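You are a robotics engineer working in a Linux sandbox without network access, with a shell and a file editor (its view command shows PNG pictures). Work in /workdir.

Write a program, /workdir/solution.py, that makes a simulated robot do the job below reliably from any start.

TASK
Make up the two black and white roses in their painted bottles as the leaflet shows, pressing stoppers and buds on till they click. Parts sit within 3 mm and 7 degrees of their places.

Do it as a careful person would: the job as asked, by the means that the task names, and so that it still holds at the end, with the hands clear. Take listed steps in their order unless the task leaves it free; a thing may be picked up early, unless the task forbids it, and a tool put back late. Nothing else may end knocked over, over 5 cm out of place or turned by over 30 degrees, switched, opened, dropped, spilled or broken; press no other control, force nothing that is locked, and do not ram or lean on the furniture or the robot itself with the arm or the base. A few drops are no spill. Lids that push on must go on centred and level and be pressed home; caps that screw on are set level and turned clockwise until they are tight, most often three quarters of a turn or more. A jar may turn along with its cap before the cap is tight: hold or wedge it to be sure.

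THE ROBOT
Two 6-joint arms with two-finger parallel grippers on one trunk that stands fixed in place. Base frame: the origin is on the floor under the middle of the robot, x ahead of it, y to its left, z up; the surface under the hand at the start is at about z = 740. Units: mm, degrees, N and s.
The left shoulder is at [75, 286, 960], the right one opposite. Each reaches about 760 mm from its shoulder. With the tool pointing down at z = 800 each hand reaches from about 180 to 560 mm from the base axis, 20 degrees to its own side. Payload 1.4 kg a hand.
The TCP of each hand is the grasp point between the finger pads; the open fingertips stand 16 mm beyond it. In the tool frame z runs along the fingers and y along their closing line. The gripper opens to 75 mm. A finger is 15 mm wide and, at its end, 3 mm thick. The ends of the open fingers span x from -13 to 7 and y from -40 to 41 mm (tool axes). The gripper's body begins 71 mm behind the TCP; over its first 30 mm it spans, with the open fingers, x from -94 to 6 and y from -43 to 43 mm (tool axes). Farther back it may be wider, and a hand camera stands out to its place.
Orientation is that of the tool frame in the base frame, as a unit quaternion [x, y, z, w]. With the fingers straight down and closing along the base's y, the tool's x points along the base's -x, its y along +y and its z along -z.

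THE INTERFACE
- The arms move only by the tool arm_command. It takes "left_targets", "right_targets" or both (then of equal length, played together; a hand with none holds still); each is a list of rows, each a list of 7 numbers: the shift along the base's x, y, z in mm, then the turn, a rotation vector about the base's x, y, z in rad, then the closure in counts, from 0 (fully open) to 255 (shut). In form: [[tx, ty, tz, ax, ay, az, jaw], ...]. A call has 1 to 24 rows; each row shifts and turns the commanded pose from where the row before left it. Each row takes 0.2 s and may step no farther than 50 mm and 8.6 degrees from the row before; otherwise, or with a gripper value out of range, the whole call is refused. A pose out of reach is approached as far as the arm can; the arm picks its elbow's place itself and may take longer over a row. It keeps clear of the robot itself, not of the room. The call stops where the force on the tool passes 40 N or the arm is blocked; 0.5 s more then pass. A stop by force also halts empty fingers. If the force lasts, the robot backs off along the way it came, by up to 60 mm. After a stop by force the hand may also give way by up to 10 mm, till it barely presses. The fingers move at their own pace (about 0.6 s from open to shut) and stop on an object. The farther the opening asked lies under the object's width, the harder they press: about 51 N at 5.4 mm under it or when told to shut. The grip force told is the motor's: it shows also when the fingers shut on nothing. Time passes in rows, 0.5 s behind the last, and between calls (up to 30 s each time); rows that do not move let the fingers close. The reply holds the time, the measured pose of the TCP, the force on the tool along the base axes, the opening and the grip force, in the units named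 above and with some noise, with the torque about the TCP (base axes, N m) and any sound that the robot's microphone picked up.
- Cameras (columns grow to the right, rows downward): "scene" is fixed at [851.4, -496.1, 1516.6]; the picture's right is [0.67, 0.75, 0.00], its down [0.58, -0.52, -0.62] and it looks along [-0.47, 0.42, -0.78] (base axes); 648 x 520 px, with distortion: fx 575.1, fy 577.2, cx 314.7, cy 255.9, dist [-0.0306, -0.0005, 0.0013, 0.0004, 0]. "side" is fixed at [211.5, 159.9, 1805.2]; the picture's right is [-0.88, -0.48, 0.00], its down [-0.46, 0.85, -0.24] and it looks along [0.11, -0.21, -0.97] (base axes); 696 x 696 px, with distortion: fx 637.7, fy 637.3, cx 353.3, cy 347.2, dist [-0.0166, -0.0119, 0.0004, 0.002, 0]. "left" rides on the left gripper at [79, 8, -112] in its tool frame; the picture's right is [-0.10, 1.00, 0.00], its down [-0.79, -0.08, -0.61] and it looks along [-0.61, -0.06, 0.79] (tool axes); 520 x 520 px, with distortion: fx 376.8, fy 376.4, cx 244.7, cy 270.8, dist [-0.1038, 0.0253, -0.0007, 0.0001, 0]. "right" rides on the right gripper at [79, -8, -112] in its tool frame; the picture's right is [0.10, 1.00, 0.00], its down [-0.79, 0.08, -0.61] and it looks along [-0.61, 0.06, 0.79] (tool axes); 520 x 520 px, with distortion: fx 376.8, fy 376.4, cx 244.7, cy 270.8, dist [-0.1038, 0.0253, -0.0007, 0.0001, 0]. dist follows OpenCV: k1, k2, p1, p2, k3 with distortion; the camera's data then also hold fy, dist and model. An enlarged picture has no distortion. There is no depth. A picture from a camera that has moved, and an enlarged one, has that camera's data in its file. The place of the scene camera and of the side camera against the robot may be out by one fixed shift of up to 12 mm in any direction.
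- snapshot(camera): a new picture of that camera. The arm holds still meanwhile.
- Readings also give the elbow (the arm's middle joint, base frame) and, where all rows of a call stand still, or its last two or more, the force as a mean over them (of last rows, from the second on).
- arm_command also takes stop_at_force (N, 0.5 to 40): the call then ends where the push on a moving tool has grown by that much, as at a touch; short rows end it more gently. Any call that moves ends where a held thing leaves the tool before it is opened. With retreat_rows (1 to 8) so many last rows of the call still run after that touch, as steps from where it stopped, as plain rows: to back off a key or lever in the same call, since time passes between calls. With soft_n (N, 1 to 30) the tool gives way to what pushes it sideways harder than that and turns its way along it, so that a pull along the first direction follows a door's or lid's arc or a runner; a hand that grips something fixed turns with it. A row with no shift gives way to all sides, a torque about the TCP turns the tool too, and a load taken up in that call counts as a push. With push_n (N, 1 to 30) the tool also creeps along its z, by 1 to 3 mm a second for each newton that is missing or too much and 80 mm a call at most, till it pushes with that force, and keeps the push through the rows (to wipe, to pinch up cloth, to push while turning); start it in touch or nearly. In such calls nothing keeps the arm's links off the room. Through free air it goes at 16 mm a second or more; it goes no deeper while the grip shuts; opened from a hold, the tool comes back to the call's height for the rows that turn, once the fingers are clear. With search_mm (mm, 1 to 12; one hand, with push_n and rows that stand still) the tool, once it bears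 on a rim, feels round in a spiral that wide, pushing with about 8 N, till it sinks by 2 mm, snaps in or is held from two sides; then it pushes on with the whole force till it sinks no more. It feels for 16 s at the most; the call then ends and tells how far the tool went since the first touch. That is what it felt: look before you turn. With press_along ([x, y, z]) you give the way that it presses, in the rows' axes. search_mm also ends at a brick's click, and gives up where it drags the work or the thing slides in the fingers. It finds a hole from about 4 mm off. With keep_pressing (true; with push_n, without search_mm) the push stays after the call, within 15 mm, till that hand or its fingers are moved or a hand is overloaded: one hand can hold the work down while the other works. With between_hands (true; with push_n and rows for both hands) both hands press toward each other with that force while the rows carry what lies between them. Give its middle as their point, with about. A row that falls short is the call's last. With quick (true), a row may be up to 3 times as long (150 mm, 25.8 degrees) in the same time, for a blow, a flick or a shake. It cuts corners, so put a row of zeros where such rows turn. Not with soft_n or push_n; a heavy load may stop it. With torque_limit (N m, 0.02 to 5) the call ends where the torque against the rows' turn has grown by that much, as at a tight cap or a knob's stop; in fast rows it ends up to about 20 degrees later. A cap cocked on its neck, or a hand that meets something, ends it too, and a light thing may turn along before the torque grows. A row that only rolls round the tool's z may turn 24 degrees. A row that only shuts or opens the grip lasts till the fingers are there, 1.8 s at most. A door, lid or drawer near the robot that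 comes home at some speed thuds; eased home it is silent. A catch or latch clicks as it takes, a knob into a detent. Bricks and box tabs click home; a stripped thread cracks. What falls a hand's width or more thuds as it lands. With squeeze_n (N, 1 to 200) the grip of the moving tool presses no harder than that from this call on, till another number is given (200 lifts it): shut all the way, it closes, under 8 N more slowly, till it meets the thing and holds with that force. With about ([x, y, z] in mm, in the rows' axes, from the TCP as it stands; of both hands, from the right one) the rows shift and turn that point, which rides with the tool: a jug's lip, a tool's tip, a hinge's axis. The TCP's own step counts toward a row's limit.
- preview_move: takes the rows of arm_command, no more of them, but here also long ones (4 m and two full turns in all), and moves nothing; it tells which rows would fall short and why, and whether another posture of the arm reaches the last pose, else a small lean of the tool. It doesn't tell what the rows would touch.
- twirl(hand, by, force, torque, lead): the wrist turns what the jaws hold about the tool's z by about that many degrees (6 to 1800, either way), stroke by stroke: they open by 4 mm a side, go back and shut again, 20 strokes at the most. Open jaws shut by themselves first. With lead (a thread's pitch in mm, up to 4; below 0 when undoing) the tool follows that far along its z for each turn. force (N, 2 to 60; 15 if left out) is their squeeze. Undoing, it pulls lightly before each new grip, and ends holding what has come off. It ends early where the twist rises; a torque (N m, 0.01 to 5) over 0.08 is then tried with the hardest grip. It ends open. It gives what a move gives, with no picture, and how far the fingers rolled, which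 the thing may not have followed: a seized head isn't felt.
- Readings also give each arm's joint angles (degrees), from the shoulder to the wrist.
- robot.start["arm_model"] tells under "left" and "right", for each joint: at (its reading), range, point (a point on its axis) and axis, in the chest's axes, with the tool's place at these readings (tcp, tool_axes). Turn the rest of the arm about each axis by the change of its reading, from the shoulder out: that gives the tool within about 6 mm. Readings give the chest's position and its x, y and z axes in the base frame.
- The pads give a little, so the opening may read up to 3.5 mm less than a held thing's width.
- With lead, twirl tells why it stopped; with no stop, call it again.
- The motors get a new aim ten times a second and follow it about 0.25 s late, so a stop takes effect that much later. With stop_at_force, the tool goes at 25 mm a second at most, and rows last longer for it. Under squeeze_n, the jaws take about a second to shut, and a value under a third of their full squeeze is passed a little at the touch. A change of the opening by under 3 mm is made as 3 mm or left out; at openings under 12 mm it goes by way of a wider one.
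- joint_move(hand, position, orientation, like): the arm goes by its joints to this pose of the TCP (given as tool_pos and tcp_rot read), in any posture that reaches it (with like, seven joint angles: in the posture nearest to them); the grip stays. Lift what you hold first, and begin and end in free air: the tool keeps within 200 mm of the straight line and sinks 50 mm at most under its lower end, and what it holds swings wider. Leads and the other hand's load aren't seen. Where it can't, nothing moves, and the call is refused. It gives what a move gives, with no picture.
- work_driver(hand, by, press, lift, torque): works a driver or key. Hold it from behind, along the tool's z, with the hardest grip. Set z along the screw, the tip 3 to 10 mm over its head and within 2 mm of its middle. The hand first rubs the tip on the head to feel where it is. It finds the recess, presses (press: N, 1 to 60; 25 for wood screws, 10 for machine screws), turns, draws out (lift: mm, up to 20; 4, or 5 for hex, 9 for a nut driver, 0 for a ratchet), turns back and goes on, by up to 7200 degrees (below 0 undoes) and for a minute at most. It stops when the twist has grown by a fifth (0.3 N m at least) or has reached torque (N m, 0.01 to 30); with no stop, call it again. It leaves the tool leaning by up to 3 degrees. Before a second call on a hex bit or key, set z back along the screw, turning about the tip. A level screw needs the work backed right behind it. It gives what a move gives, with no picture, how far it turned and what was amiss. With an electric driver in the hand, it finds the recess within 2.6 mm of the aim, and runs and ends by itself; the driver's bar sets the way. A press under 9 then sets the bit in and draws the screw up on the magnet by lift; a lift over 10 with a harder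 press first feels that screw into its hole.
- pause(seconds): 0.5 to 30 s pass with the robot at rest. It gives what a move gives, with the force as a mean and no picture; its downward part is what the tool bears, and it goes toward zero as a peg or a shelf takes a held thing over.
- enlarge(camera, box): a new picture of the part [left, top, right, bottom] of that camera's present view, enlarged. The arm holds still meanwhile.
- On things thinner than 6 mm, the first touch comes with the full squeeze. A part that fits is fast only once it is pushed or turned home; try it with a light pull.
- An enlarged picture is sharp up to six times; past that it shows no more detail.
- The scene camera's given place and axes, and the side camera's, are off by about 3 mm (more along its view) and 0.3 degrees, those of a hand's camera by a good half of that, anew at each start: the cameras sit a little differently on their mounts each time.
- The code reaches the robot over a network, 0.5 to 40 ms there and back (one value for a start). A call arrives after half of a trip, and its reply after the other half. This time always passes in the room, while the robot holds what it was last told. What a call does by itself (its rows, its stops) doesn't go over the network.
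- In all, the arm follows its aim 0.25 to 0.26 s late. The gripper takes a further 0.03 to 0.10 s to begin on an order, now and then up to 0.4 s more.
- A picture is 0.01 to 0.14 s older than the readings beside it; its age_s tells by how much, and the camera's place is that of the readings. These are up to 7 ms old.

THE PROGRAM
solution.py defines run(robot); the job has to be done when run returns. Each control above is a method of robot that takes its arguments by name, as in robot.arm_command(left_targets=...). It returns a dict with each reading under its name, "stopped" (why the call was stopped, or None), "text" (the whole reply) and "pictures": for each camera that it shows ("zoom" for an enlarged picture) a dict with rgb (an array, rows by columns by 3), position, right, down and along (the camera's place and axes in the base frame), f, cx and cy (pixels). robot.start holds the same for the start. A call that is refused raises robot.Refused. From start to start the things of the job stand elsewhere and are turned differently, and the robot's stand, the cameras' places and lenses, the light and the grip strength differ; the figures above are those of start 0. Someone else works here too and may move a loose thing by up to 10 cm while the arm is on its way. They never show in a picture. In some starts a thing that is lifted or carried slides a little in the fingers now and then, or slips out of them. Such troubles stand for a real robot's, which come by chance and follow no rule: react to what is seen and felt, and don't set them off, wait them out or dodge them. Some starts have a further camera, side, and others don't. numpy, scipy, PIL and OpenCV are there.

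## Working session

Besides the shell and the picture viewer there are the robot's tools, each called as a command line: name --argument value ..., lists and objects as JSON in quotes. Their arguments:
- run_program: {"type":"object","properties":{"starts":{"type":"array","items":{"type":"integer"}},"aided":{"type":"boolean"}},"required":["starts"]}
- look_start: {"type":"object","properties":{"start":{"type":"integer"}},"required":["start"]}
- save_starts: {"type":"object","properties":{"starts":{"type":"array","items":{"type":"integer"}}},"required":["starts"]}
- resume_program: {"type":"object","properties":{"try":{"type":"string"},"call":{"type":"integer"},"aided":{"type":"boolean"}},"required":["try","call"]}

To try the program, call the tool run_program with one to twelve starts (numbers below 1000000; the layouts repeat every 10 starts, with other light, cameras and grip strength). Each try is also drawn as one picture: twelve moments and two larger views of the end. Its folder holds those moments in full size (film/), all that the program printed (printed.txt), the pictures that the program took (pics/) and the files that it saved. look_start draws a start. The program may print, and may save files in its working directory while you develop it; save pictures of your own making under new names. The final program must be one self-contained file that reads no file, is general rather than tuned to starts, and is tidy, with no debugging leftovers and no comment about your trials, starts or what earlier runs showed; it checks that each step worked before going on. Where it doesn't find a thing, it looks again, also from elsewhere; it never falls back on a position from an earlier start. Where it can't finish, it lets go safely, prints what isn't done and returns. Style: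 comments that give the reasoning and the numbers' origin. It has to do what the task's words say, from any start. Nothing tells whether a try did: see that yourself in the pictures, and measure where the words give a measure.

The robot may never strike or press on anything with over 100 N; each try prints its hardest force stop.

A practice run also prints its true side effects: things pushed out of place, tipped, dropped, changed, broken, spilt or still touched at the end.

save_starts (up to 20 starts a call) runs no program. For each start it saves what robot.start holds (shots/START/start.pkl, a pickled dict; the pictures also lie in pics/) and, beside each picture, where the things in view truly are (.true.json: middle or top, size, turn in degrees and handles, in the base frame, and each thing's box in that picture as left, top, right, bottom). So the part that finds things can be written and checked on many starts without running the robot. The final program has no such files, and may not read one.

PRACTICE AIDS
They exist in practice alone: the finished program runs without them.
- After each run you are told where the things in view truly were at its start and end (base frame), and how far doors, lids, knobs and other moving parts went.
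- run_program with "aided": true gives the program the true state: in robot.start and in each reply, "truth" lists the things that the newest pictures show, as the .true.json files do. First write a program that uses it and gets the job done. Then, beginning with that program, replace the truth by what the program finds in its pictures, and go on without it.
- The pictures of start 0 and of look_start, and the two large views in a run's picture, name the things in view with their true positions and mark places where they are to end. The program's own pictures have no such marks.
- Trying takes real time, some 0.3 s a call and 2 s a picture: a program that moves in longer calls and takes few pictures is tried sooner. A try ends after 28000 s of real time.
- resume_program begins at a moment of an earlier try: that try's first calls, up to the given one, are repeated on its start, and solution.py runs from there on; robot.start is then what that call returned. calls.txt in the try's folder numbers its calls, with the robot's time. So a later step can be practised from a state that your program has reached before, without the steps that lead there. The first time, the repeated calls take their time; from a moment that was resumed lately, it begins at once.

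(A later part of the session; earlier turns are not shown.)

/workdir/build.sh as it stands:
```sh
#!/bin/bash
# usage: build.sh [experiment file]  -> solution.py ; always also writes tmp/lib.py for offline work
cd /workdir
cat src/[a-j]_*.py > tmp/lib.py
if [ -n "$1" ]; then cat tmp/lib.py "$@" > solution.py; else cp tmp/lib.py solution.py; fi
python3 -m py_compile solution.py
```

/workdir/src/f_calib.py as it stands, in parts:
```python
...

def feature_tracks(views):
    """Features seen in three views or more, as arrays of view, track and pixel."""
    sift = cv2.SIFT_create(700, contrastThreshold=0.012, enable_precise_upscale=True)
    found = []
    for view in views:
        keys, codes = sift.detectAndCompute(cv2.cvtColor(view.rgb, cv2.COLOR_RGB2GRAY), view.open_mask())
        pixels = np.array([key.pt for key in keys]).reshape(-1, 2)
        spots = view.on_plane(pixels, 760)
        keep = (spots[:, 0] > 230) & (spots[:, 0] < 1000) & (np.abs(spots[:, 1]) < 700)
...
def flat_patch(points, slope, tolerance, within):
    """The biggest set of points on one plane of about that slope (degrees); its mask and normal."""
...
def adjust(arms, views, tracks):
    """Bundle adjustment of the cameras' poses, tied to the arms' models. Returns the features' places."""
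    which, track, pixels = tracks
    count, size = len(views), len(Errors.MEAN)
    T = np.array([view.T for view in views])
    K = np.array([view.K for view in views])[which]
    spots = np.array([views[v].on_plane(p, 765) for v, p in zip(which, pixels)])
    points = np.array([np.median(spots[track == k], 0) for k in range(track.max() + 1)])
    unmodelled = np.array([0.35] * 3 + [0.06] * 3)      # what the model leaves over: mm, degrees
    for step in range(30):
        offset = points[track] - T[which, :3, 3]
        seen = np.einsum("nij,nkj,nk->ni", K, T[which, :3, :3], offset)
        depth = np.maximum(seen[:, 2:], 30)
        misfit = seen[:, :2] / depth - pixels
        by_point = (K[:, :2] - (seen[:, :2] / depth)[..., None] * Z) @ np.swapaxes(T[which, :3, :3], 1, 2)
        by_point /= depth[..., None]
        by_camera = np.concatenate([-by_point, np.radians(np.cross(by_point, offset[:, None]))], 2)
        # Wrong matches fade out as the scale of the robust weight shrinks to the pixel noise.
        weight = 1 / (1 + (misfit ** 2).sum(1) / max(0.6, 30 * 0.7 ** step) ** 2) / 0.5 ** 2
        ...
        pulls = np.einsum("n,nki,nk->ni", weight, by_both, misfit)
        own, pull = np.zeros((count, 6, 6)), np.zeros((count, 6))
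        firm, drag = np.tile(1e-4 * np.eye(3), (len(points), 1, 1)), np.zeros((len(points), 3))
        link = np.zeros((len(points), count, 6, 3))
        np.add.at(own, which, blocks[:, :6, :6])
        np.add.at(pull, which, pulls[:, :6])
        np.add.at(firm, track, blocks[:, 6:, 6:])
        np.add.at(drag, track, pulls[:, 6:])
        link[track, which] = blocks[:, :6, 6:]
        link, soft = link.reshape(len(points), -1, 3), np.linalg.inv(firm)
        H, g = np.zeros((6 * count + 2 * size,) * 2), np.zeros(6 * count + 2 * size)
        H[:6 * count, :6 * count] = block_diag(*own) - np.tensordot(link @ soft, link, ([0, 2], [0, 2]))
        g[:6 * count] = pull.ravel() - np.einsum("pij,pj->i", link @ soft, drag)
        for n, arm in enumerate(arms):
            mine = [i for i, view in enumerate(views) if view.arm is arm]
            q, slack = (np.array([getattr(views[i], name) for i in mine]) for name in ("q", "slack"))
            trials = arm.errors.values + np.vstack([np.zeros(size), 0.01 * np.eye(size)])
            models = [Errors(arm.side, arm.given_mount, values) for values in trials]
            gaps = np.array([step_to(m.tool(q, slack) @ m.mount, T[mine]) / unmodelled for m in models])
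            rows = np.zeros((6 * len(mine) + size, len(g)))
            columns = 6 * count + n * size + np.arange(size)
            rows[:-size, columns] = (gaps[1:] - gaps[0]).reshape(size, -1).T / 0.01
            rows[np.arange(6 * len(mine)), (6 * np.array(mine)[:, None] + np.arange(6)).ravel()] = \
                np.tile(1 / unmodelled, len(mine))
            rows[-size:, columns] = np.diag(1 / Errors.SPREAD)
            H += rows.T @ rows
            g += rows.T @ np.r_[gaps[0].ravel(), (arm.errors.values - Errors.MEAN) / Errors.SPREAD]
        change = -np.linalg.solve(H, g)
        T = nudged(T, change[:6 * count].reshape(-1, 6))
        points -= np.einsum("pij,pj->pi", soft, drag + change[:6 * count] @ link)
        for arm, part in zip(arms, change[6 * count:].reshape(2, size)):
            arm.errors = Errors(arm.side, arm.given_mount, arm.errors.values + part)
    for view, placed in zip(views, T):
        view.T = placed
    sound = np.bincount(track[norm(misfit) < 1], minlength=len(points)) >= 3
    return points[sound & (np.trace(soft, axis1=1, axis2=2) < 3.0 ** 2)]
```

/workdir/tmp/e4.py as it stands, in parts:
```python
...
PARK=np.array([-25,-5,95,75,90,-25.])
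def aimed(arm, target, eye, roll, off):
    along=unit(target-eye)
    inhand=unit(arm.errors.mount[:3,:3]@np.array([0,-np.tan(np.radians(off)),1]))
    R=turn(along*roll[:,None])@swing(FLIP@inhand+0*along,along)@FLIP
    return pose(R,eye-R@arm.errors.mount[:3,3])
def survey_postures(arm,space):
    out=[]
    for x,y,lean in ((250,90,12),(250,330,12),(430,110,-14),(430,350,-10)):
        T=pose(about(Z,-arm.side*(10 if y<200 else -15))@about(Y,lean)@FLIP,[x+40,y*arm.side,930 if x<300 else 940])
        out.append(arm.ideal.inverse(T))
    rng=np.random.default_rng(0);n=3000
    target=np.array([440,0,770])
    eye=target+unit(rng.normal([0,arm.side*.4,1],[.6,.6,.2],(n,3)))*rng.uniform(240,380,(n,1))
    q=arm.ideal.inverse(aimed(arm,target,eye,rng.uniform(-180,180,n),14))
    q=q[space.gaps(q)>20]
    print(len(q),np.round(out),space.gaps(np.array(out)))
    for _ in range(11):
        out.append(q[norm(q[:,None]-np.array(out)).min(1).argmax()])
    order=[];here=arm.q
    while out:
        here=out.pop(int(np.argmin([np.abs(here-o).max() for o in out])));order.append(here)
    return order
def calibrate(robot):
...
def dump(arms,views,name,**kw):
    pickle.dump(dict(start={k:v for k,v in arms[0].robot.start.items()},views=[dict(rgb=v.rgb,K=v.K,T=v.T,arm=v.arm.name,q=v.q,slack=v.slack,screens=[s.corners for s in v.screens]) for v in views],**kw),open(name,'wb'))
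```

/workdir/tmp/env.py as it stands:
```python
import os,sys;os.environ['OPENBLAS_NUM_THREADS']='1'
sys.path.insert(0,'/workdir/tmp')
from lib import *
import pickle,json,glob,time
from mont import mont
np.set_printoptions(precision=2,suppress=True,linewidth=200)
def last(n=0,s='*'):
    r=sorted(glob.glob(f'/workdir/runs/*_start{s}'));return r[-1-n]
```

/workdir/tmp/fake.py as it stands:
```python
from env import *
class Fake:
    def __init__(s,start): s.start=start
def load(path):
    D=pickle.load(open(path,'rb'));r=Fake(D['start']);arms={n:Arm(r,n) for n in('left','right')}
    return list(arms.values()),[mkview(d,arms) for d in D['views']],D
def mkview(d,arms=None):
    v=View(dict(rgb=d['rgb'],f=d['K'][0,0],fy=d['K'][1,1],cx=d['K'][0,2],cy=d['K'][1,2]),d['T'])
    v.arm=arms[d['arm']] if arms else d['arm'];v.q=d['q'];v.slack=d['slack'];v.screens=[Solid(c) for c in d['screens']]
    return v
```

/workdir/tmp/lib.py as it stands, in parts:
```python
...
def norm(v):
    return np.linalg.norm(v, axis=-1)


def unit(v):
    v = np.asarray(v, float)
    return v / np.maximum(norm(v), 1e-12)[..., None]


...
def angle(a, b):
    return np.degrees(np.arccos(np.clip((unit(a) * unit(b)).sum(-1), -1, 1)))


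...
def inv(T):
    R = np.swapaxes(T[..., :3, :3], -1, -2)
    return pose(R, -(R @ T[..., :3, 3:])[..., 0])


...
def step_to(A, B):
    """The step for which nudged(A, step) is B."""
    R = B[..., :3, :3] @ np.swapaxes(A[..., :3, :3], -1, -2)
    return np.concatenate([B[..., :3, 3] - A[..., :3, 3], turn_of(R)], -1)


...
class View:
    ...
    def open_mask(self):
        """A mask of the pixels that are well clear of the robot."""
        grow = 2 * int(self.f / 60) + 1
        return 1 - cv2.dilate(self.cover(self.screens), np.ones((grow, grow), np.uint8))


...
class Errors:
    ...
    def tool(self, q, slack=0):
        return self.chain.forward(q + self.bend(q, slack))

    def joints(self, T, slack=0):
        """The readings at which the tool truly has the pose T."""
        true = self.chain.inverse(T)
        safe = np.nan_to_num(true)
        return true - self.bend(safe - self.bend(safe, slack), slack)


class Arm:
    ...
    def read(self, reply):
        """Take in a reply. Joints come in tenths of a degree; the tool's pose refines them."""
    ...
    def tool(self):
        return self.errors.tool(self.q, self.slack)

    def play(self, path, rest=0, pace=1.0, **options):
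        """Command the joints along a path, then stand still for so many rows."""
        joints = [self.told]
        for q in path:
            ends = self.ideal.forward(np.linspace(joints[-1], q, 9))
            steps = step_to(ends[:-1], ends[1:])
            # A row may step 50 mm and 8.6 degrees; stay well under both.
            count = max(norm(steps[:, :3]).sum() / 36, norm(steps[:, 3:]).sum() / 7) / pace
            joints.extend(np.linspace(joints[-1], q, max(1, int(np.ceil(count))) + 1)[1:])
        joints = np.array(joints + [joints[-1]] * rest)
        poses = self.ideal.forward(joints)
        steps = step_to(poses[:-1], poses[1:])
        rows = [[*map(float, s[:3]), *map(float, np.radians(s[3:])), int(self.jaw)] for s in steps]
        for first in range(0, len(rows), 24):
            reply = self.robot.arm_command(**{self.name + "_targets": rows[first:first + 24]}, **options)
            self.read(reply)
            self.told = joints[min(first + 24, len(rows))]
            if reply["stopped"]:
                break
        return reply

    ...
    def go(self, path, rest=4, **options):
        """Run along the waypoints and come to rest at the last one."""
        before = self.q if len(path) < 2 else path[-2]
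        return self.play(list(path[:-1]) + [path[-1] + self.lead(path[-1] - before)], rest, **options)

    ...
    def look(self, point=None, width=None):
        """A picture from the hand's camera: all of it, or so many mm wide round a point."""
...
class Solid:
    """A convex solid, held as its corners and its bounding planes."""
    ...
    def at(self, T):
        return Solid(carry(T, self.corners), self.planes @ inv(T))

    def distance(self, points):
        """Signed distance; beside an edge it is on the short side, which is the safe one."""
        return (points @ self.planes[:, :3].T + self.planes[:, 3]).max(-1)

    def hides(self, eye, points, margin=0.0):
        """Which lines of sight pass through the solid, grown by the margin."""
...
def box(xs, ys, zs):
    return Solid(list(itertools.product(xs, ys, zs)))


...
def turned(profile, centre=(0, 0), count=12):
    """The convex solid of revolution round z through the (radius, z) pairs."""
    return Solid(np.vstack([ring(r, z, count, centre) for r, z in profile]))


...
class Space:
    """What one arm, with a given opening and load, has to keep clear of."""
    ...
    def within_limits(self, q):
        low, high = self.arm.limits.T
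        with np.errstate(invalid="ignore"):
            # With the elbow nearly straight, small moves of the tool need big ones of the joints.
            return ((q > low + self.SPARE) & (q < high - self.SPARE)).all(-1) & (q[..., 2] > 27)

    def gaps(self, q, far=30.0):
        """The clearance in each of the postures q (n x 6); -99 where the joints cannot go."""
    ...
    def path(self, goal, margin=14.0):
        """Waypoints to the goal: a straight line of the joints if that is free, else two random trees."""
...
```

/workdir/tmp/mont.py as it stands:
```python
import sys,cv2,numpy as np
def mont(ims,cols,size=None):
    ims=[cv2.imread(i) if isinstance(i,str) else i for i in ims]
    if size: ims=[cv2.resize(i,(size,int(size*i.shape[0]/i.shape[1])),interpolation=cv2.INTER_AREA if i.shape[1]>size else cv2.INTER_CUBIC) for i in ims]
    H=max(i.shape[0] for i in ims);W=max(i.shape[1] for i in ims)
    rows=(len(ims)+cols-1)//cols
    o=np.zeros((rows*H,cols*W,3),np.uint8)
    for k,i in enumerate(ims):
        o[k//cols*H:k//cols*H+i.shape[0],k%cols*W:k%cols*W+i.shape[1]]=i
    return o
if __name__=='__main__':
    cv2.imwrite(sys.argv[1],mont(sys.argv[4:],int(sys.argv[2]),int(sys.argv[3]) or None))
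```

run_program --starts '[6,0]' --aided true

```text
start 6: the program ran to its end; ended at 107 s after 64 calls; force stops 0; side effects: none; picture: runs/010_start6/film.png
truly, at the start (base frame, mm): bud bottle middle [518.0, 114.0, 806.0], turned 82.0 degrees; leaf sprig middle [573.0, 282.0, 763.0], turned -83.0 degrees; stem sleeve middle [364.0, -334.0, 763.0], turned 148.0 degrees; calyx middle [370.0, 119.0, 754.0], turned 60.0 degrees; large petal cup middle [440.0, -195.0, 762.0], turned 143.0 degrees; medium petal cup middle [460.0, 238.0, 762.0], turned -129.0 degrees; small petal cup middle [501.0, -407.0, 752.0], turned 24.0 degrees; bud bottle middle [566.0, -122.0, 796.0], turned 117.0 degrees; leaf sprig middle [392.0, -133.0, 763.0], turned -2.0 degrees; stem sleeve middle [473.0, 184.0, 763.0], turned -25.0 degrees; calyx middle [404.0, -281.0, 754.0], turned 30.0 degrees; large petal cup middle [295.0, 219.0, 762.0], turned 73.0 degrees; medium petal cup middle [643.0, -270.0, 753.0], turned -178.0 degrees; small petal cup middle [273.0, 85.0, 753.0], turned 143.0 degrees; name plate middle [545.0, -5.0, 772.0], turned -90.0 degrees; stopper stem middle [525.0, 235.0, 809.0], turned -90.0 degrees
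truly, at the end (base frame, mm): bud bottle middle [518.0, 114.0, 806.0], turned 82.0 degrees; leaf sprig middle [573.0, 282.0, 763.0], turned -83.0 degrees; stem sleeve middle [364.0, -334.0, 763.0], turned 148.0 degrees; calyx middle [370.0, 119.0, 754.0], turned 60.0 degrees; large petal cup middle [440.0, -195.0, 762.0], turned 143.0 degrees; medium petal cup middle [460.0, 238.0, 762.0], turned -129.0 degrees; small petal cup middle [501.0, -407.0, 752.0], turned 24.0 degrees; bud bottle middle [566.0, -122.0, 796.0], turned 117.0 degrees; leaf sprig middle [392.0, -133.0, 763.0], turned -2.0 degrees; stem sleeve middle [473.0, 184.0, 763.0], turned -25.0 degrees; calyx middle [404.0, -281.0, 754.0], turned 30.0 degrees; large petal cup middle [295.0, 219.0, 762.0], turned 73.0 degrees; medium petal cup middle [643.0, -270.0, 753.0], turned -178.0 degrees; small petal cup middle [273.0, 85.0, 753.0], turned 143.0 degrees; name plate middle [545.0, -5.0, 772.0], turned -90.0 degrees; stopper stem middle [525.0, 235.0, 809.0], turned -90.0 degrees
224 [[ 36.  28.  84.  79.  85.  26.]
 [ -9.  13. 105.  74.  89.   6.]
 [ 25.  39.  61.  67.  94.  14.]
 [ -7.  33.  71.  67.  91.   8.]] [30. 30. 30. 30.]
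189 [[ 36.  28.  84.  79.  85.  26.]
 [ -9.  13. 105.  74.  89.   6.]
 [ 25.  39.  61.  67.  94.  14.]
 [ -7.  33.  71.  67.  91.   8.]] [30. 30. 30. 30.]
survey 73.74162149429321
tracks 760 4624 4.901432752609253
624 7.188230037689209
[ 0.51 -0.57  1.32  0.03  1.93 -0.32 -1.27 -3.34  0.14  0.    0.03 -0.08
  0.02 -0.45  0.36  1.85 -0.34 -2.71  0.1  -0.07  0.02 -0.    0.12 -0.12
  0.53  1.01  0.   -0.02 -0.58 -0.02  0.05  0.02  0.03  0.14  0.08  0.05
  0.04  0.07  0.07]
[ 0.24 -0.17  0.67  1.3   1.35 -1.71  1.26  3.33 -0.14  0.01  0.07  0.04
 -0.18  0.22 -0.26  0.94  0.43 -1.76 -0.16 -0.17 -0.03 -0.    0.12 -0.1
  0.61  0.63  0.    0.07 -0.56  0.05  0.13 -0.01  0.03  0.12  0.05  0.03
  0.03  0.08  0.08]

start 0: the program crashed; ended at 111 s after 65 calls; force stops 0; side effects: none; picture: runs/010_start0/film.png
truly, at the start (base frame, mm): bud bottle middle [638.0, 108.0, 792.0], turned 115.0 degrees; leaf sprig middle [563.0, 183.0, 763.0], turned -6.0 degrees; stem sleeve middle [609.0, -130.0, 754.0], turned -140.0 degrees; calyx middle [414.0, 149.0, 754.0], turned 61.0 degrees; large petal cup middle [412.0, -339.0, 762.0], turned 69.0 degrees; medium petal cup middle [303.0, 102.0, 762.0], turned 9.0 degrees; small petal cup middle [625.0, -328.0, 752.0], turned -91.0 degrees; bud bottle middle [633.0, -259.0, 787.0], turned 148.0 degrees; leaf sprig middle [292.0, -281.0, 763.0], turned -4.0 degrees; stem sleeve middle [269.0, 237.0, 754.0], turned 75.0 degrees; calyx middle [293.0, -129.0, 754.0], turned 60.0 degrees; large petal cup middle [379.0, 333.0, 762.0], turned 114.0 degrees; medium petal cup middle [486.0, -175.0, 762.0], turned -146.0 degrees; small petal cup middle [272.0, 49.0, 752.0], turned -76.0 degrees; name plate middle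 [545.0, -5.0, 772.0], turned -90.0 degrees; stopper stem middle [525.0, 235.0, 809.0], turned -90.0 degrees
truly, at the end (base frame, mm): bud bottle middle [638.0, 108.0, 792.0], turned 115.0 degrees; leaf sprig middle [563.0, 183.0, 763.0], turned -6.0 degrees; stem sleeve middle [609.0, -130.0, 754.0], turned -140.0 degrees; calyx middle [414.0, 149.0, 754.0], turned 61.0 degrees; large petal cup middle [412.0, -339.0, 762.0], turned 69.0 degrees; medium petal cup middle [303.0, 102.0, 762.0], turned 9.0 degrees; small petal cup middle [625.0, -328.0, 752.0], turned -91.0 degrees; bud bottle middle [633.0, -259.0, 787.0], turned 148.0 degrees; leaf sprig middle [292.0, -281.0, 763.0], turned -4.0 degrees; stem sleeve middle [269.0, 237.0, 754.0], turned 75.0 degrees; calyx middle [293.0, -129.0, 754.0], turned 60.0 degrees; large petal cup middle [379.0, 333.0, 762.0], turned 114.0 degrees; medium petal cup middle [486.0, -175.0, 762.0], turned -146.0 degrees; small petal cup middle [272.0, 49.0, 752.0], turned -76.0 degrees; name plate middle [545.0, -5.0, 772.0], turned -90.0 degrees; stopper stem middle [525.0, 235.0, 809.0], turned -90.0 degrees
224 [[ 36.  28.  84.  79.  85.  26.]
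 [ -9.  13. 105.  74.  89.   6.]
 [ 25.  39.  61.  67.  94.  14.]
 [ -7.  33.  71.  67.  91.   8.]] [30. 30. 30. 30.]
187 [[ 36.  28.  84.  79.  85.  26.]
 [ -9.  13. 105.  74.  89.   6.]
 [ 25.  39.  61.  67.  94.  14.]
 [ -7.  33.  71.  67.  91.   8.]] [30. 30. 30. 30.]
survey 79.78236484527588
Traceback (most recent call last):
  File "solution.py", line 743, in run
    tr=feature_tracks(views);print('tracks',tr[1].max(),len(tr[1]),time.time()-t)
  File "solution.py", line 613, in feature_tracks
    _, agree = cv2.findFundamentalMat(pa[pairs], pb[best[pairs]], cv2.USAC_DEFAULT, 1.0, 0.99, 500)
               ~~~~~~~~~~~~~~~~~~~~~~^^^^^^^^^^^^^^^^^^^^^^^^^^^^^^^^^^^^^^^^^^^^^^^^^^^^^^^^^^^^^^
cv2.error: OpenCV(4.12.0) /io/opencv/modules/calib3d/src/usac/estimator.cpp:353: error: (-215:Assertion failed) !model.empty() in function 'setModelParameters'
```

```bash
cd /workdir && sed -i 's/cv2.USAC_DEFAULT, 1.0, 0.99, 500/cv2.FM_RANSAC, 1.0, 0.99, 500/' src/f_calib.py && ./build.sh && cat > tmp/t.py <<'E'
from env import *
from fake import *
for s in (6,0):
    arms,views,D=load(f'/workdir/runs/010_start{s}/survey.pkl')
    t=time.time();tr=feature_tracks(views);P=adjust(arms,views,tr);print(len(P),time.time()-t)
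    for a in arms:print(a.errors.values.round(2))
    res=np.array([step_to(v.arm.errors.tool(v.q,v.slack)@v.arm.errors.mount,v.T) for v in views]);print(res.std(0))
    print(np.histogram(P[:,2],np.arange(730,800,2.)))
    m=P[(P[:,2]>765)&(P[:,2]<785)&(P[:,0]<520)&(abs(P[:,1])<160)]
    on,n=flat_patch(m,0,.6,3);print(on.sum(),n*57.3,m[on].mean(0))
    m=P[(P[:,0]>600)&(P[:,2]>760)]
    on,n=flat_patch(m,60,1.5,8);print(on.sum(),n,angle(n,Z),m[on].mean(0))
    m=P[(P[:,2]<745)]
    on,n=flat_patch(m,0,.8,3);print(on.sum(),n*57.3,m[on].mean(0))
ims=[]
for v in views[:16]:
    im=v.rgb.copy();im[v.open_mask()==0]//=2;ims.append(im)
cv2.imwrite('/workdir/tmp/a.png',cv2.resize(np.vstack([np.hstack(ims[i:i+4]) for i in range(0,16,4)]),(1600,1600),interpolation=cv2.INTER_AREA)[...,::-1])
E
cd tmp && python3 t.py
```

```text
644 6.2583935260772705
[ 0.48 -0.59  1.28  0.1   1.93 -0.33 -1.22 -3.44 -0.01  0.01  0.02 -0.08  0.09 -0.54  0.51  2.01 -0.29 -2.98  0.11 -0.08  0.02 -0.    0.12 -0.12  0.5   1.    0.   -0.02 -0.58  0.    0.06  0.03  0.02
  0.14  0.08  0.05  0.04  0.07  0.08]
[ 0.22 -0.15  0.63  1.31  1.34 -1.73  1.22  3.44  0.01  0.01  0.07  0.04 -0.1   0.11 -0.25  0.98  0.39 -1.77 -0.16 -0.17 -0.03  0.    0.11 -0.1   0.6   0.64  0.    0.07 -0.58  0.06  0.13 -0.    0.03
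  0.12  0.05  0.04  0.03  0.08  0.08]
[0.19 0.28 0.15 0.04 0.04 0.05]
(array([  6,   1,   0,   1,   5,   0,   3,   7,   6,   6,   2,   6,  18,  23,   6,   3,   8,   7,   7,  13, 126, 168,  19,  16,  22,   4,  10,  19,  11,  11,  11,   8,   4,   2]), array([730., 732., 734., 736., 738., 740., 742., 744., 746., 748., 750., 752., 754., 756., 758., 760., 762., 764., 766., 768., 770., 772., 774., 776., 778., 780., 782., 784., 786., 788., 790., 792.,
       794., 796., 798.]))
238 [ 1.18 -0.04 57.29] [414.03  -9.32 772.14]
169 [-0.85 -0.03  0.52] 58.760839990489416 [689.54 -12.73 795.44]Traceback (most recent call last):
  File "/workdir/tmp/t.py", line 14, in <module>
    on,n=flat_patch(m,0,.8,3);print(on.sum(),n*57.3,m[on].mean(0))
                                             ~^~~~~
TypeError: unsupported operand type(s) for *: 'NoneType' and 'float'
```

View /workdir/tmp/a.png

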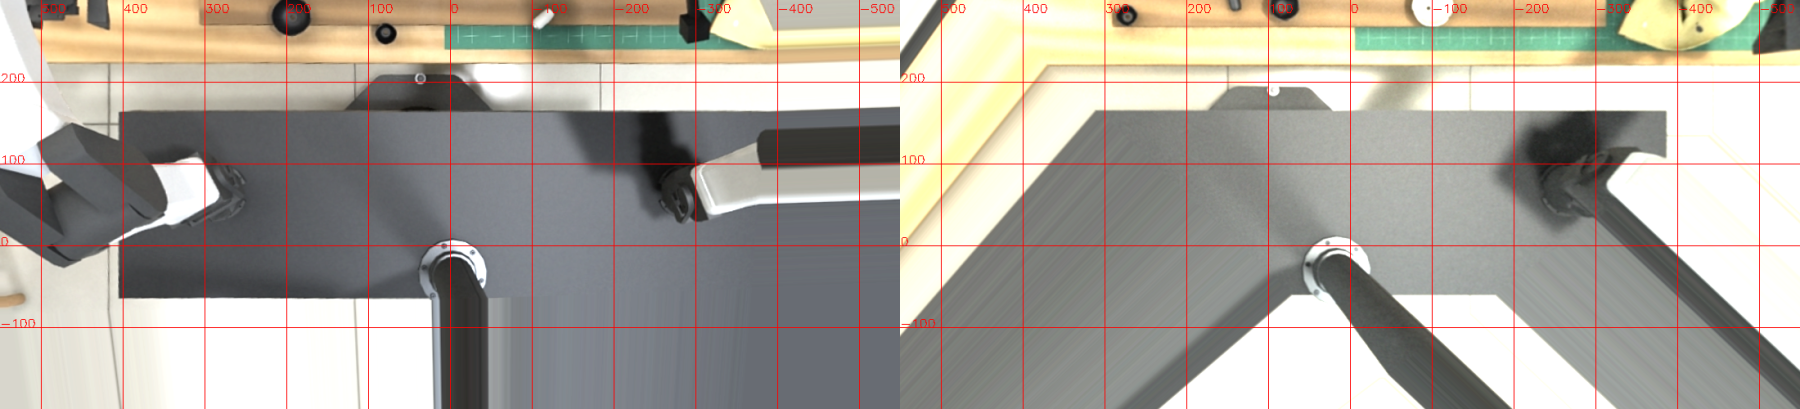

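```bash
cd /workdir && python3 - <<'E'
s=open('src/f_calib.py').read()
s=s.replace("""    for step in range(30):
""","""    marble = np.zeros(len(points), bool)
    for step in range(32):
""")
s=s.replace("""        link[track, which] = blocks[:, :6, 6:]
""","""        link[track, which] = blocks[:, :6, 6:]
        if step in (16, 22):
            # The arms alone do not tell what is level. The veined top of the base does.
            near = (np.abs(points - [420, 0, BASE_TOP]) < [110, 170, 12]).all(1)
            marble[near] = flat_patch(points[near], 0, 0.6, 4)[0]
        firm[marble, 2, 2] += 1 / 0.4 ** 2
        drag[marble, 2] += (points[marble, 2] - BASE_TOP) / 0.4 ** 2
        link[track, which] = blocks[:, :6, 6:]
""".replace("        link[track, which] = blocks[:, :6, 6:]\n        if","        if",1))
s=s.replace("def feature_tracks","BASE_TOP = 774.0\n\n\ndef feature_tracks")
open('src/f_calib.py','w').write(s)
E
./build.sh; cd tmp; sed -i '/P\[:,2\]<745/,+1d' t.py; python3 t.py
```

```text
646 6.347089767456055
[ 0.48 -0.61  1.26  0.04  1.94 -0.33 -1.27 -3.13 -4.62 -0.01 -1.04 -0.08  0.11 -0.25  0.61  2.15 -0.29 -2.93  0.11 -0.09  0.02  0.    0.12 -0.11  0.51  0.96  0.   -0.01 -0.55  0.04  0.08  0.06  0.02
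  0.13  0.08  0.05  0.04  0.07  0.07]
[ 0.22 -0.15  0.62  1.22  1.35 -1.73  1.26  3.14 -3.83 -0.06 -1.01  0.03 -0.15  0.37 -0.07  1.11  0.4  -1.79 -0.16 -0.17 -0.03  0.    0.11 -0.09  0.59  0.6   0.    0.08 -0.56  0.09  0.13  0.    0.03
  0.12  0.05  0.04  0.03  0.09  0.08]
[0.19 0.28 0.15 0.04 0.04 0.05]
(array([  0,   0,   2,   8,   2,   1,   1,   1,   2,  11,   3,   2,   4,  10,  16,  14,  12,   3,  10,   6,  12, 134, 148,  12,  22,  11,  12,  13,  15,  15,  18,  14,   6,   7]), array([730., 732., 734., 736., 738., 740., 742., 744., 746., 748., 750., 752., 754., 756., 758., 760., 762., 764., 766., 768., 770., 772., 774., 776., 778., 780., 782., 784., 786., 788., 790., 792.,
       794., 796., 798.]))
248 [ 0.02 -0.02 57.3 ] [417.87  -9.81 774.  ]
181 [-0.86 -0.03  0.5 ] 59.94493954238742 [691.7   -8.84 800.09]
614 5.999743938446045
[-0.21 -0.92  0.54  3.47  1.46 -1.28  4.2  -0.24 -5.09 -0.15 -0.26  0.03 -0.4   1.43 -0.73  2.36 -1.5  -1.01  0.17 -0.1   0.06  0.    0.12 -0.07  0.62  0.72 -0.    0.08 -0.49 -0.    0.06  0.11  0.01
  0.16  0.09  0.05 -0.01  0.07  0.08]
[ 0.69 -0.14  0.93 -1.06  0.03  0.96 -4.15  0.21 -2.92 -0.15 -1.03  0.11 -0.75 -0.3  -0.8   1.31  1.09 -2.36 -0.02  0.09 -0.03  0.    0.11 -0.12  0.54  0.6  -0.    0.09 -0.49  0.03  0.06 -0.01  0.05
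  0.12  0.05  0.04  0.02  0.08  0.11]
[0.21 0.27 0.18 0.04 0.03 0.06]
(array([  0,   0,   1,   8,   2,   1,   1,   2,   1,   8,   6,  10,   7,  16,  20,  14,  14,  13,   6,   9,  11, 114, 135,   8,  14,   5,   3,  11,  17,   9,   5,  14,   9,  12]), array([730., 732., 734., 736., 738., 740., 742., 744., 746., 748., 750., 752., 754., 756., 758., 760., 762., 764., 766., 768., 770., 772., 774., 776., 778., 780., 782., 784., 786., 788., 790., 792.,
       794., 796., 798.]))
233 [-0.04  0.   57.3 ] [414.64  -5.48 773.99]
177 [-0.86  0.01  0.51] 59.375155488805035 [675.15  -3.43 802.08]
```

View /workdir/tmp/a.png

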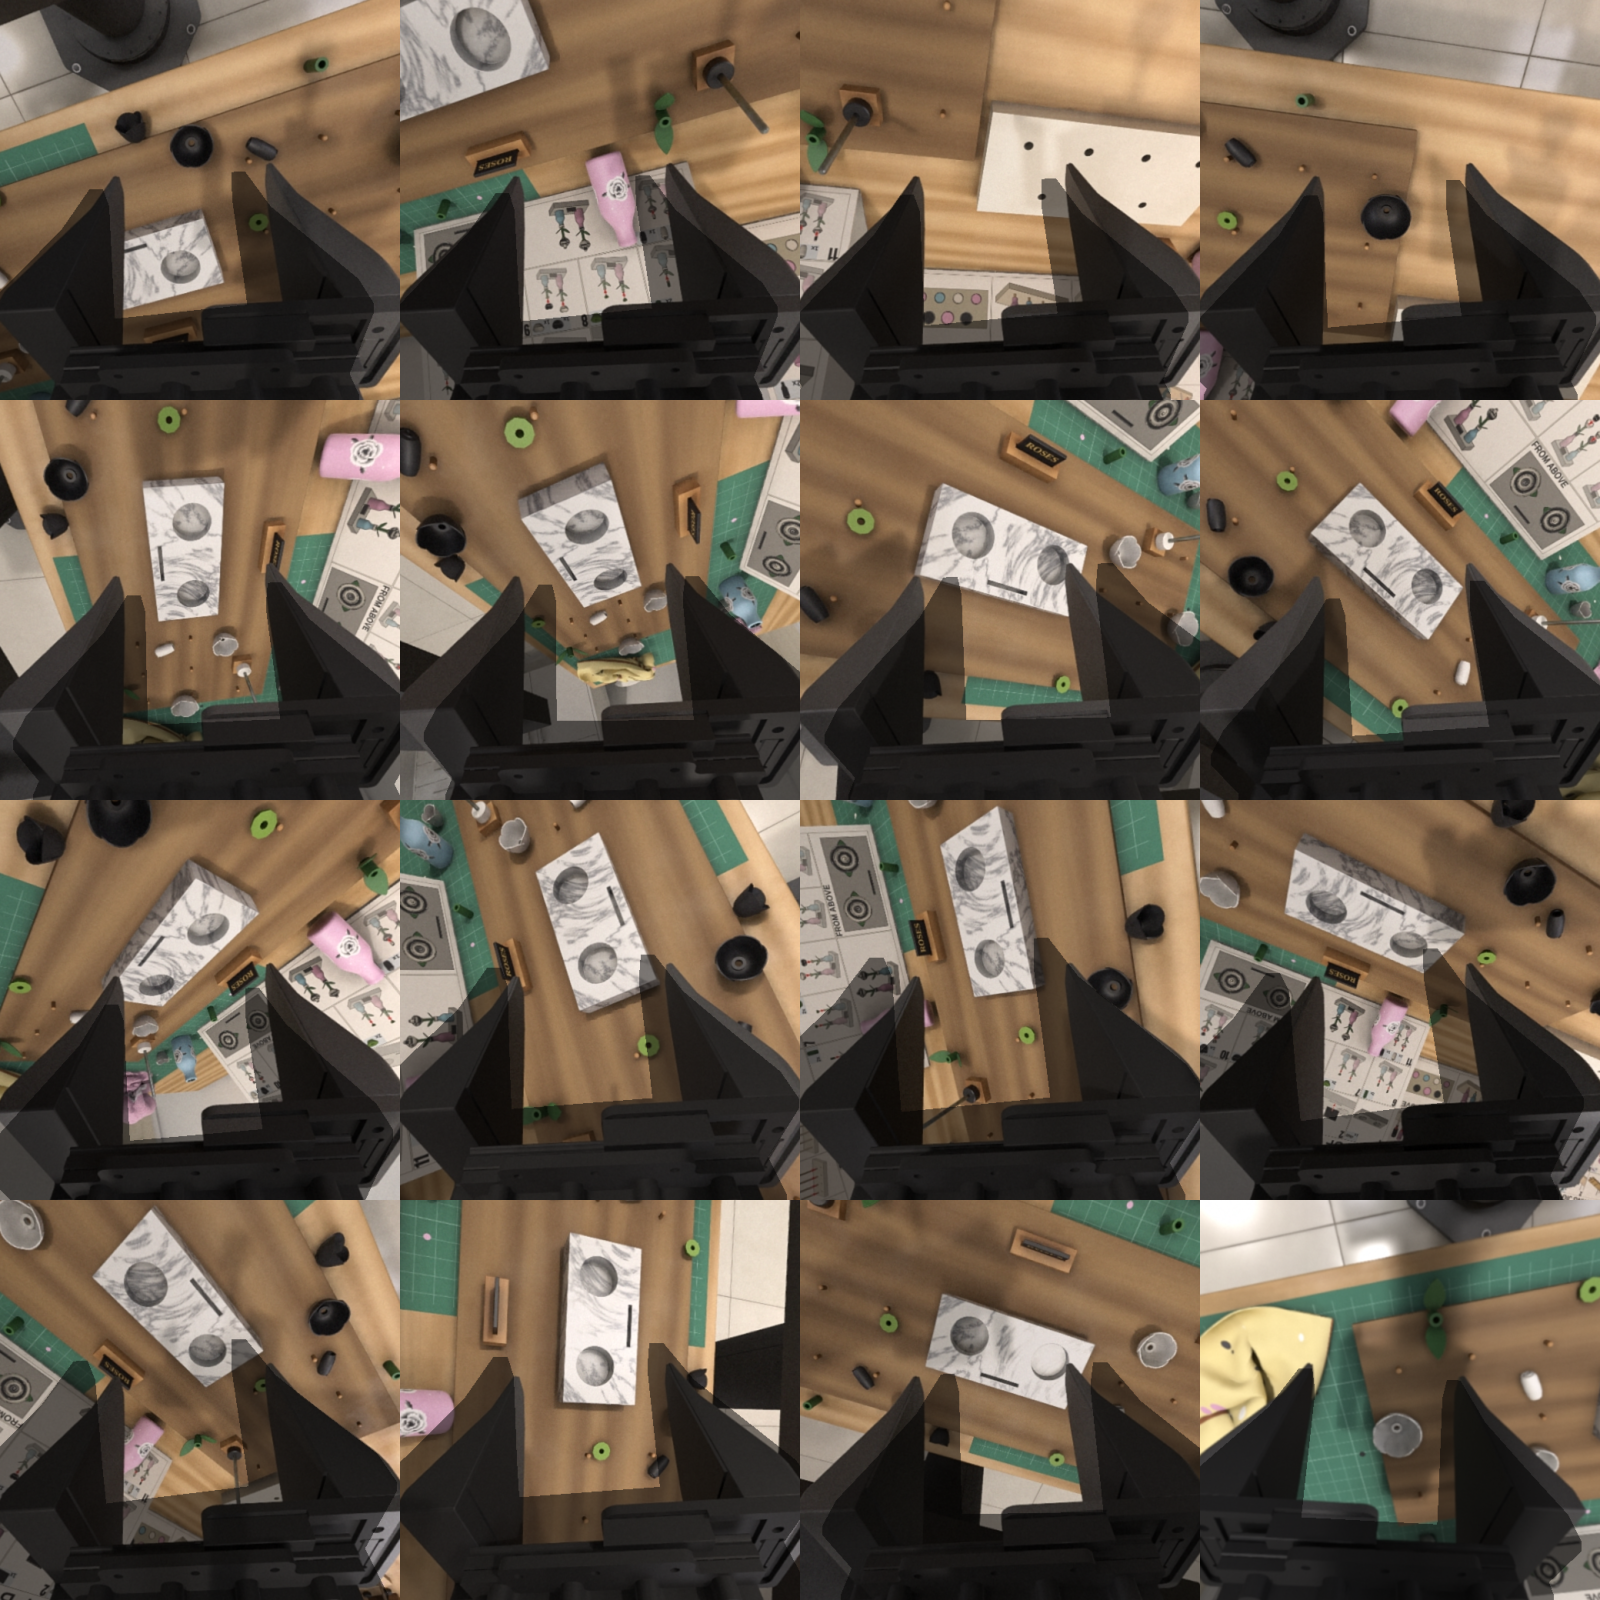

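```bash
cd /workdir && python3 - <<'E'
s=open('src/f_calib.py').read()
s=s.replace("""        view.T = placed
""","""        view.screens = [solid.at(placed @ inv(view.T)) for solid in view.screens]
        view.T = placed
""")
open('src/f_calib.py','w').write(s)
E
cat > tmp/e5.py <<'E'

def vant(arm,space,target,score,dist=(190,300),n=4000,seed=0,sol=()):
    rng=np.random.default_rng(seed)
    d=unit(rng.normal(size=(n,3)));d[:,2]=abs(d[:,2])
    eye=target+d*rng.uniform(*dist,(n,1))
    T=aimed(arm,target,eye,rng.uniform(-180,180,n),15)
    q=arm.errors.joints(T)
    ok=np.flatnonzero(space.within_limits(q))
    c=score(d[ok])+0.05*np.abs(q[ok]-arm.q).max(1)+0.03*norm(eye[ok]-target)
    ok=ok[np.argsort(c)]
    g=space.gaps(q[ok])
    for i in ok[g>18]:
        if not any(s.hides(eye[i],target[None])[0] for s in sol if s.distance(target)>0): return q[i],d[i]
    return None,None
def run(robot):
    arms,views=calibrate(robot)
    tr=feature_tracks(views);P=adjust(arms,views,tr)
    dump(arms,views,'survey.pkl',errs=[a.errors.values for a in arms],P=P)
    th=TRUTH
    sol=[box((200,1200),(-900,900),(0,752)),box((370,470),(-110,100),(740,778)),box((200,1200),(-900,-430),(0,800)),box((200,1200),(370,900),(0,790)),Solid([(x,y,z) for x,z in((640,740),(790,1010),(1100,1010),(1100,740)) for y in(-250,250)])]
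    for n,p,w in th:
        h=870 if 'stem' in n or 'bottle' in n else 795
        if 'base' not in n: sol.append(turned([(30,740),(30,h)],p[:2]))
    shots=[];names=[]
    for k,(a,o) in enumerate((arms,arms[::-1])):
        o.go(Space(o,sol,a).path(PARK),0)
        for n,p,w in th:
            p=np.array(p,float)
            if (p[1]>-10)!=(k==0):continue
            prev=[]
            for j in range(3):
                sc=(lambda d:angle(d,Z)) if j==0 else (lambda d:abs(angle(d,Z)-75)) if j==1 else (lambda d:abs(angle(d,Z)-55)+abs(angle(d*[1,1,0],prev[-1]*[1,1,0])-90)*.5)
                sp=Space(a,sol,o)
                q,d=vant(a,sp,p,sc,sol=sol[1:])
                if q is None: print('no',n,j);prev.append(X);continue
                prev.append(d)
                a.go(sp.path(q))
                shots.append(a.look(p,w));names.append((n,p,j))
    dump(arms,shots,'close.pkl',names=names)
TRUTH=[('bottleP',(518,114,806),140),('leafL',(573,282,763),90),('sleeveR',(364,-334,763),45),('calyxL',(370,119,754),40),('largeW',(440,-195,762),70),('medB',(460,238,762),56),('smallW',(501,-407,752),45),('bottleB',(566,-122,796),120),('leafR',(392,-133,763),90),('sleeveL',(473,184,763),45),('calyxR',(404,-281,754),40),('largeB',(295,219,762),70),('medW',(643,-270,753),56),('smallB',(273,85,753),45),('plate',(545,-5,765),90),('stemB',(525,235,809),140),('stemW',(525,-245,809),140),('baseL',(420,50,770),70),('baseR',(420,-60,770),70),('baseslot',(385,-5,772),80)]
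E
./build.sh tmp/e4.py tmp/e5.py; cat shots/6/pics/*scene*.true.json | head -c 1500
```

```text
{"time_s": 0.0, "things": [{"name": "bud bottle", "centre": [518.0, 114.0, 806.0], "size": [45.0, 45.0, 115.0], "yaw": 82.0, "tilt": 0, "foot_top_z": [749.0, 864.0], "box": [327, 293, 359, 359]}, {"name": "leaf sprig", "centre": [573.0, 282.0, 763.0], "size": [75.0, 20.0, 29.0], "yaw": -83.0, "tilt": 0, "foot_top_z": [749.0, 778.0], "box": [376, 421, 423, 460]}, {"name": "stem sleeve", "centre": [364.0, -334.0, 763.0], "size": [12.0, 12.0, 28.0], "yaw": 148.0, "tilt": 0, "foot_top_z": [749.0, 777.0], "box": [241, 150, 248, 165]}, {"name": "calyx", "centre": [370.0, 119.0, 754.0], "size": [23.0, 23.0, 10.0], "yaw": 60.0, "tilt": 0, "foot_top_z": [749.0, 759.0], "box": [404, 290, 418, 303]}, {"name": "large petal cup", "centre": [440.0, -195.0, 762.0], "size": [55.0, 55.0, 27.0], "yaw": 143.0, "tilt": 0, "foot_top_z": [749.0, 776.0], "box": [241, 196, 273, 222]}, {"name": "medium petal cup", "centre": [460.0, 238.0, 762.0], "size": [42.0, 42.0, 27.0], "yaw": -129.0, "tilt": 0, "foot_top_z": [749.0, 776.0], "box": [417, 356, 446, 386]}, {"name": "small petal cup", "centre": [501.0, -407.0, 752.0], "size": [29.0, 29.0, 25.0], "yaw": 24.0, "tilt": 0, "foot_top_z": [740.0, 765.0], "box": [157, 164, 173, 181]}, {"name": "bud bottle", "centre": [566.0, -122.0, 796.0], "size": [45.0, 45.0, 95.0], "yaw": 117.0, "tilt": 0, "foot_top_z": [749.0, 844.0], "box": [208, 230, 238, 284]}, {"name": "leaf sprig", "centre": [392.0, -133.0, 763.0], "size": [75.0, 20.0, 29.0], "yaw": -2.0, "tilt": 
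```

run_program --starts '[6]' --aided true

```text
start 6: the program crashed; ended at 180 s after 92 calls; force stops 0; side effects: none; picture: runs/011_start6/film.png
truly, at the start (base frame, mm): bud bottle middle [518.0, 114.0, 806.0], turned 82.0 degrees; leaf sprig middle [573.0, 282.0, 763.0], turned -83.0 degrees; stem sleeve middle [364.0, -334.0, 763.0], turned 148.0 degrees; calyx middle [370.0, 119.0, 754.0], turned 60.0 degrees; large petal cup middle [440.0, -195.0, 762.0], turned 143.0 degrees; medium petal cup middle [460.0, 238.0, 762.0], turned -129.0 degrees; small petal cup middle [501.0, -407.0, 752.0], turned 24.0 degrees; bud bottle middle [566.0, -122.0, 796.0], turned 117.0 degrees; leaf sprig middle [392.0, -133.0, 763.0], turned -2.0 degrees; stem sleeve middle [473.0, 184.0, 763.0], turned -25.0 degrees; calyx middle [404.0, -281.0, 754.0], turned 30.0 degrees; large petal cup middle [295.0, 219.0, 762.0], turned 73.0 degrees; medium petal cup middle [643.0, -270.0, 753.0], turned -178.0 degrees; small petal cup middle [273.0, 85.0, 753.0], turned 143.0 degrees; name plate middle [545.0, -5.0, 772.0], turned -90.0 degrees; stopper stem middle [525.0, 235.0, 809.0], turned -90.0 degrees
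truly, at the end (base frame, mm): bud bottle middle [518.0, 114.0, 806.0], turned 82.0 degrees; leaf sprig middle [573.0, 282.0, 763.0], turned -83.0 degrees; stem sleeve middle [364.0, -334.0, 763.0], turned 148.0 degrees; calyx middle [370.0, 119.0, 754.0], turned 60.0 degrees; large petal cup middle [440.0, -195.0, 762.0], turned 143.0 degrees; medium petal cup middle [460.0, 238.0, 762.0], turned -129.0 degrees; small petal cup middle [501.0, -407.0, 752.0], turned 24.0 degrees; bud bottle middle [566.0, -122.0, 796.0], turned 117.0 degrees; leaf sprig middle [392.0, -133.0, 763.0], turned -2.0 degrees; stem sleeve middle [473.0, 184.0, 763.0], turned -25.0 degrees; calyx middle [404.0, -281.0, 754.0], turned 30.0 degrees; large petal cup middle [295.0, 219.0, 762.0], turned 73.0 degrees; medium petal cup middle [643.0, -270.0, 753.0], turned -178.0 degrees; small petal cup middle [273.0, 85.0, 753.0], turned 143.0 degrees; name plate middle [545.0, -5.0, 772.0], turned -90.0 degrees; stopper stem middle [525.0, 235.0, 809.0], turned -90.0 degrees
224 [[ 36.  28.  84.  79.  85.  26.]
 [ -9.  13. 105.  74.  89.   6.]
 [ 25.  39.  61.  67.  94.  14.]
 [ -7.  33.  71.  67.  91.   8.]] [30. 30. 30. 30.]
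189 [[ 36.  28.  84.  79.  85.  26.]
 [ -9.  13. 105.  74.  89.   6.]
 [ 25.  39.  61.  67.  94.  14.]
 [ -7.  33.  71.  67.  91.   8.]] [30. 30. 30. 30.]
Traceback (most recent call last):
  File "solution.py", line 785, in run
    a.go(sp.path(q))
    ~~~~^^^^^^^^^^^^
  File "solution.py", line 339, in go
    return self.play(list(path[:-1]) + [path[-1] + self.lead(path[-1] - before)], rest, **options)
           ~~~~~~~~~^^^^^^^^^^^^^^^^^^^^^^^^^^^^^^^^^^^^^^^^^^^^^^^^^^^^^^^^^^^^^^^^^^^^^^^^^^^^^^
  File "solution.py", line 320, in play
    reply = self.robot.arm_command(**{self.name + "_targets": rows[first:first + 24]}, **options)
Refused: row 7 steps farther than a row can; nothing moved
```

```bash
cd /workdir && python3 - <<'E'
s=open('src/c_move.py').read()
s=s.replace("count = max(norm(steps[:, :3]).sum() / 36, norm(steps[:, 3:]).sum() / 7) / pace","count = len(steps) * max(norm(steps[:, :3]).max() / 42, norm(steps[:, 3:]).max() / 7.5) / pace")
open('src/c_move.py','w').write(s)
s=open('tmp/e5.py').read()
s=s.replace("def run(robot):\n","def run(robot):\n    import os;print(os.getcwd(),os.listdir('.'),os.path.exists('/workdir/tmp/lib.py'),[k for k in dir(robot) if k[0]!='_'])\n")
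open('tmp/e5.py','w').write(s)
s=open('tmp/e4.py').read()
s=s.replace("    print(len(q),np.round(out),space.gaps(np.array(out)))\n","")
open('tmp/e4.py','w').write(s)
E
./build.sh tmp/e4.py tmp/e5.py
```

```text
(no output)
```

run_program --starts '[6]' --aided true

```text
start 6: the program ran to its end; ended at 447 s after 208 calls; force stops 0; side effects: none; picture: runs/012_start6/film.png
truly, at the start (base frame, mm): bud bottle middle [518.0, 114.0, 806.0], turned 82.0 degrees; leaf sprig middle [573.0, 282.0, 763.0], turned -83.0 degrees; stem sleeve middle [364.0, -334.0, 763.0], turned 148.0 degrees; calyx middle [370.0, 119.0, 754.0], turned 60.0 degrees; large petal cup middle [440.0, -195.0, 762.0], turned 143.0 degrees; medium petal cup middle [460.0, 238.0, 762.0], turned -129.0 degrees; small petal cup middle [501.0, -407.0, 752.0], turned 24.0 degrees; bud bottle middle [566.0, -122.0, 796.0], turned 117.0 degrees; leaf sprig middle [392.0, -133.0, 763.0], turned -2.0 degrees; stem sleeve middle [473.0, 184.0, 763.0], turned -25.0 degrees; calyx middle [404.0, -281.0, 754.0], turned 30.0 degrees; large petal cup middle [295.0, 219.0, 762.0], turned 73.0 degrees; medium petal cup middle [643.0, -270.0, 753.0], turned -178.0 degrees; small petal cup middle [273.0, 85.0, 753.0], turned 143.0 degrees; name plate middle [545.0, -5.0, 772.0], turned -90.0 degrees; stopper stem middle [525.0, 235.0, 809.0], turned -90.0 degrees
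truly, at the end (base frame, mm): bud bottle middle [518.0, 114.0, 806.0], turned 82.0 degrees; leaf sprig middle [573.0, 282.0, 763.0], turned -83.0 degrees; stem sleeve middle [364.0, -334.0, 763.0], turned 148.0 degrees; calyx middle [370.0, 119.0, 754.0], turned 60.0 degrees; large petal cup middle [440.0, -195.0, 762.0], turned 143.0 degrees; medium petal cup middle [460.0, 238.0, 762.0], turned -129.0 degrees; small petal cup middle [501.0, -407.0, 752.0], turned 24.0 degrees; bud bottle middle [566.0, -122.0, 796.0], turned 117.0 degrees; leaf sprig middle [454.0, -150.0, 763.0], turned 1.0 degrees; stem sleeve middle [473.0, 184.0, 763.0], turned -25.0 degrees; calyx middle [404.0, -281.0, 754.0], turned 30.0 degrees; large petal cup middle [295.0, 219.0, 762.0], turned 73.0 degrees; medium petal cup middle [643.0, -270.0, 753.0], turned -178.0 degrees; small petal cup middle [273.0, 85.0, 753.0], turned 143.0 degrees; name plate middle [545.0, -5.0, 772.0], turned -90.0 degrees; stopper stem middle [525.0, 235.0, 809.0], turned -90.0 degrees
/workdir/runs/012_start6 ['.link', 'solution.py', 'printed.txt', 'pics'] True ['Refused', 'start']
```

```bash
cd /workdir/tmp && cat > t.py <<'E'
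from env import *
from fake import *
arms,views,D=load('/workdir/runs/012_start6/close.pkl')
N=D['names']
def sheet(keys,fn,size=400,gam=1):
    rows=[]
    for k in keys:
        r=[]
        for v,(n,p,j) in zip(views,N):
            if n==k:
                im=(255*(v.rgb/255.)**(0.55 if k[-1]=='B' and 'bottle' not in k else 1)).astype(np.uint8)
                im=cv2.resize(im,(size,size),interpolation=cv2.INTER_AREA)
                cv2.putText(im,f'{n} el{90-angle(v.eye-p,Z):.0f} {norm(v.eye-p)/v.f*520:.0f}mm',(4,14),0,.5,(255,0,0),1)
                r.append(im)
        rows.append(np.hstack(r))
    cv2.imwrite(fn,np.vstack(rows)[...,::-1])
sheet(['largeW','medW','smallW'],'a.png',520)
sheet(['largeB','medB','smallB'],'b.png',520)
sheet(['leafL','sleeveL','calyxL'],'c.png',520)
sheet(['bottleP','stemB','stemW'],'d.png',520)
sheet(['baseL','baseslot','plate'],'e.png',520)
E
python3 t.py
```

```text
(no output)
```

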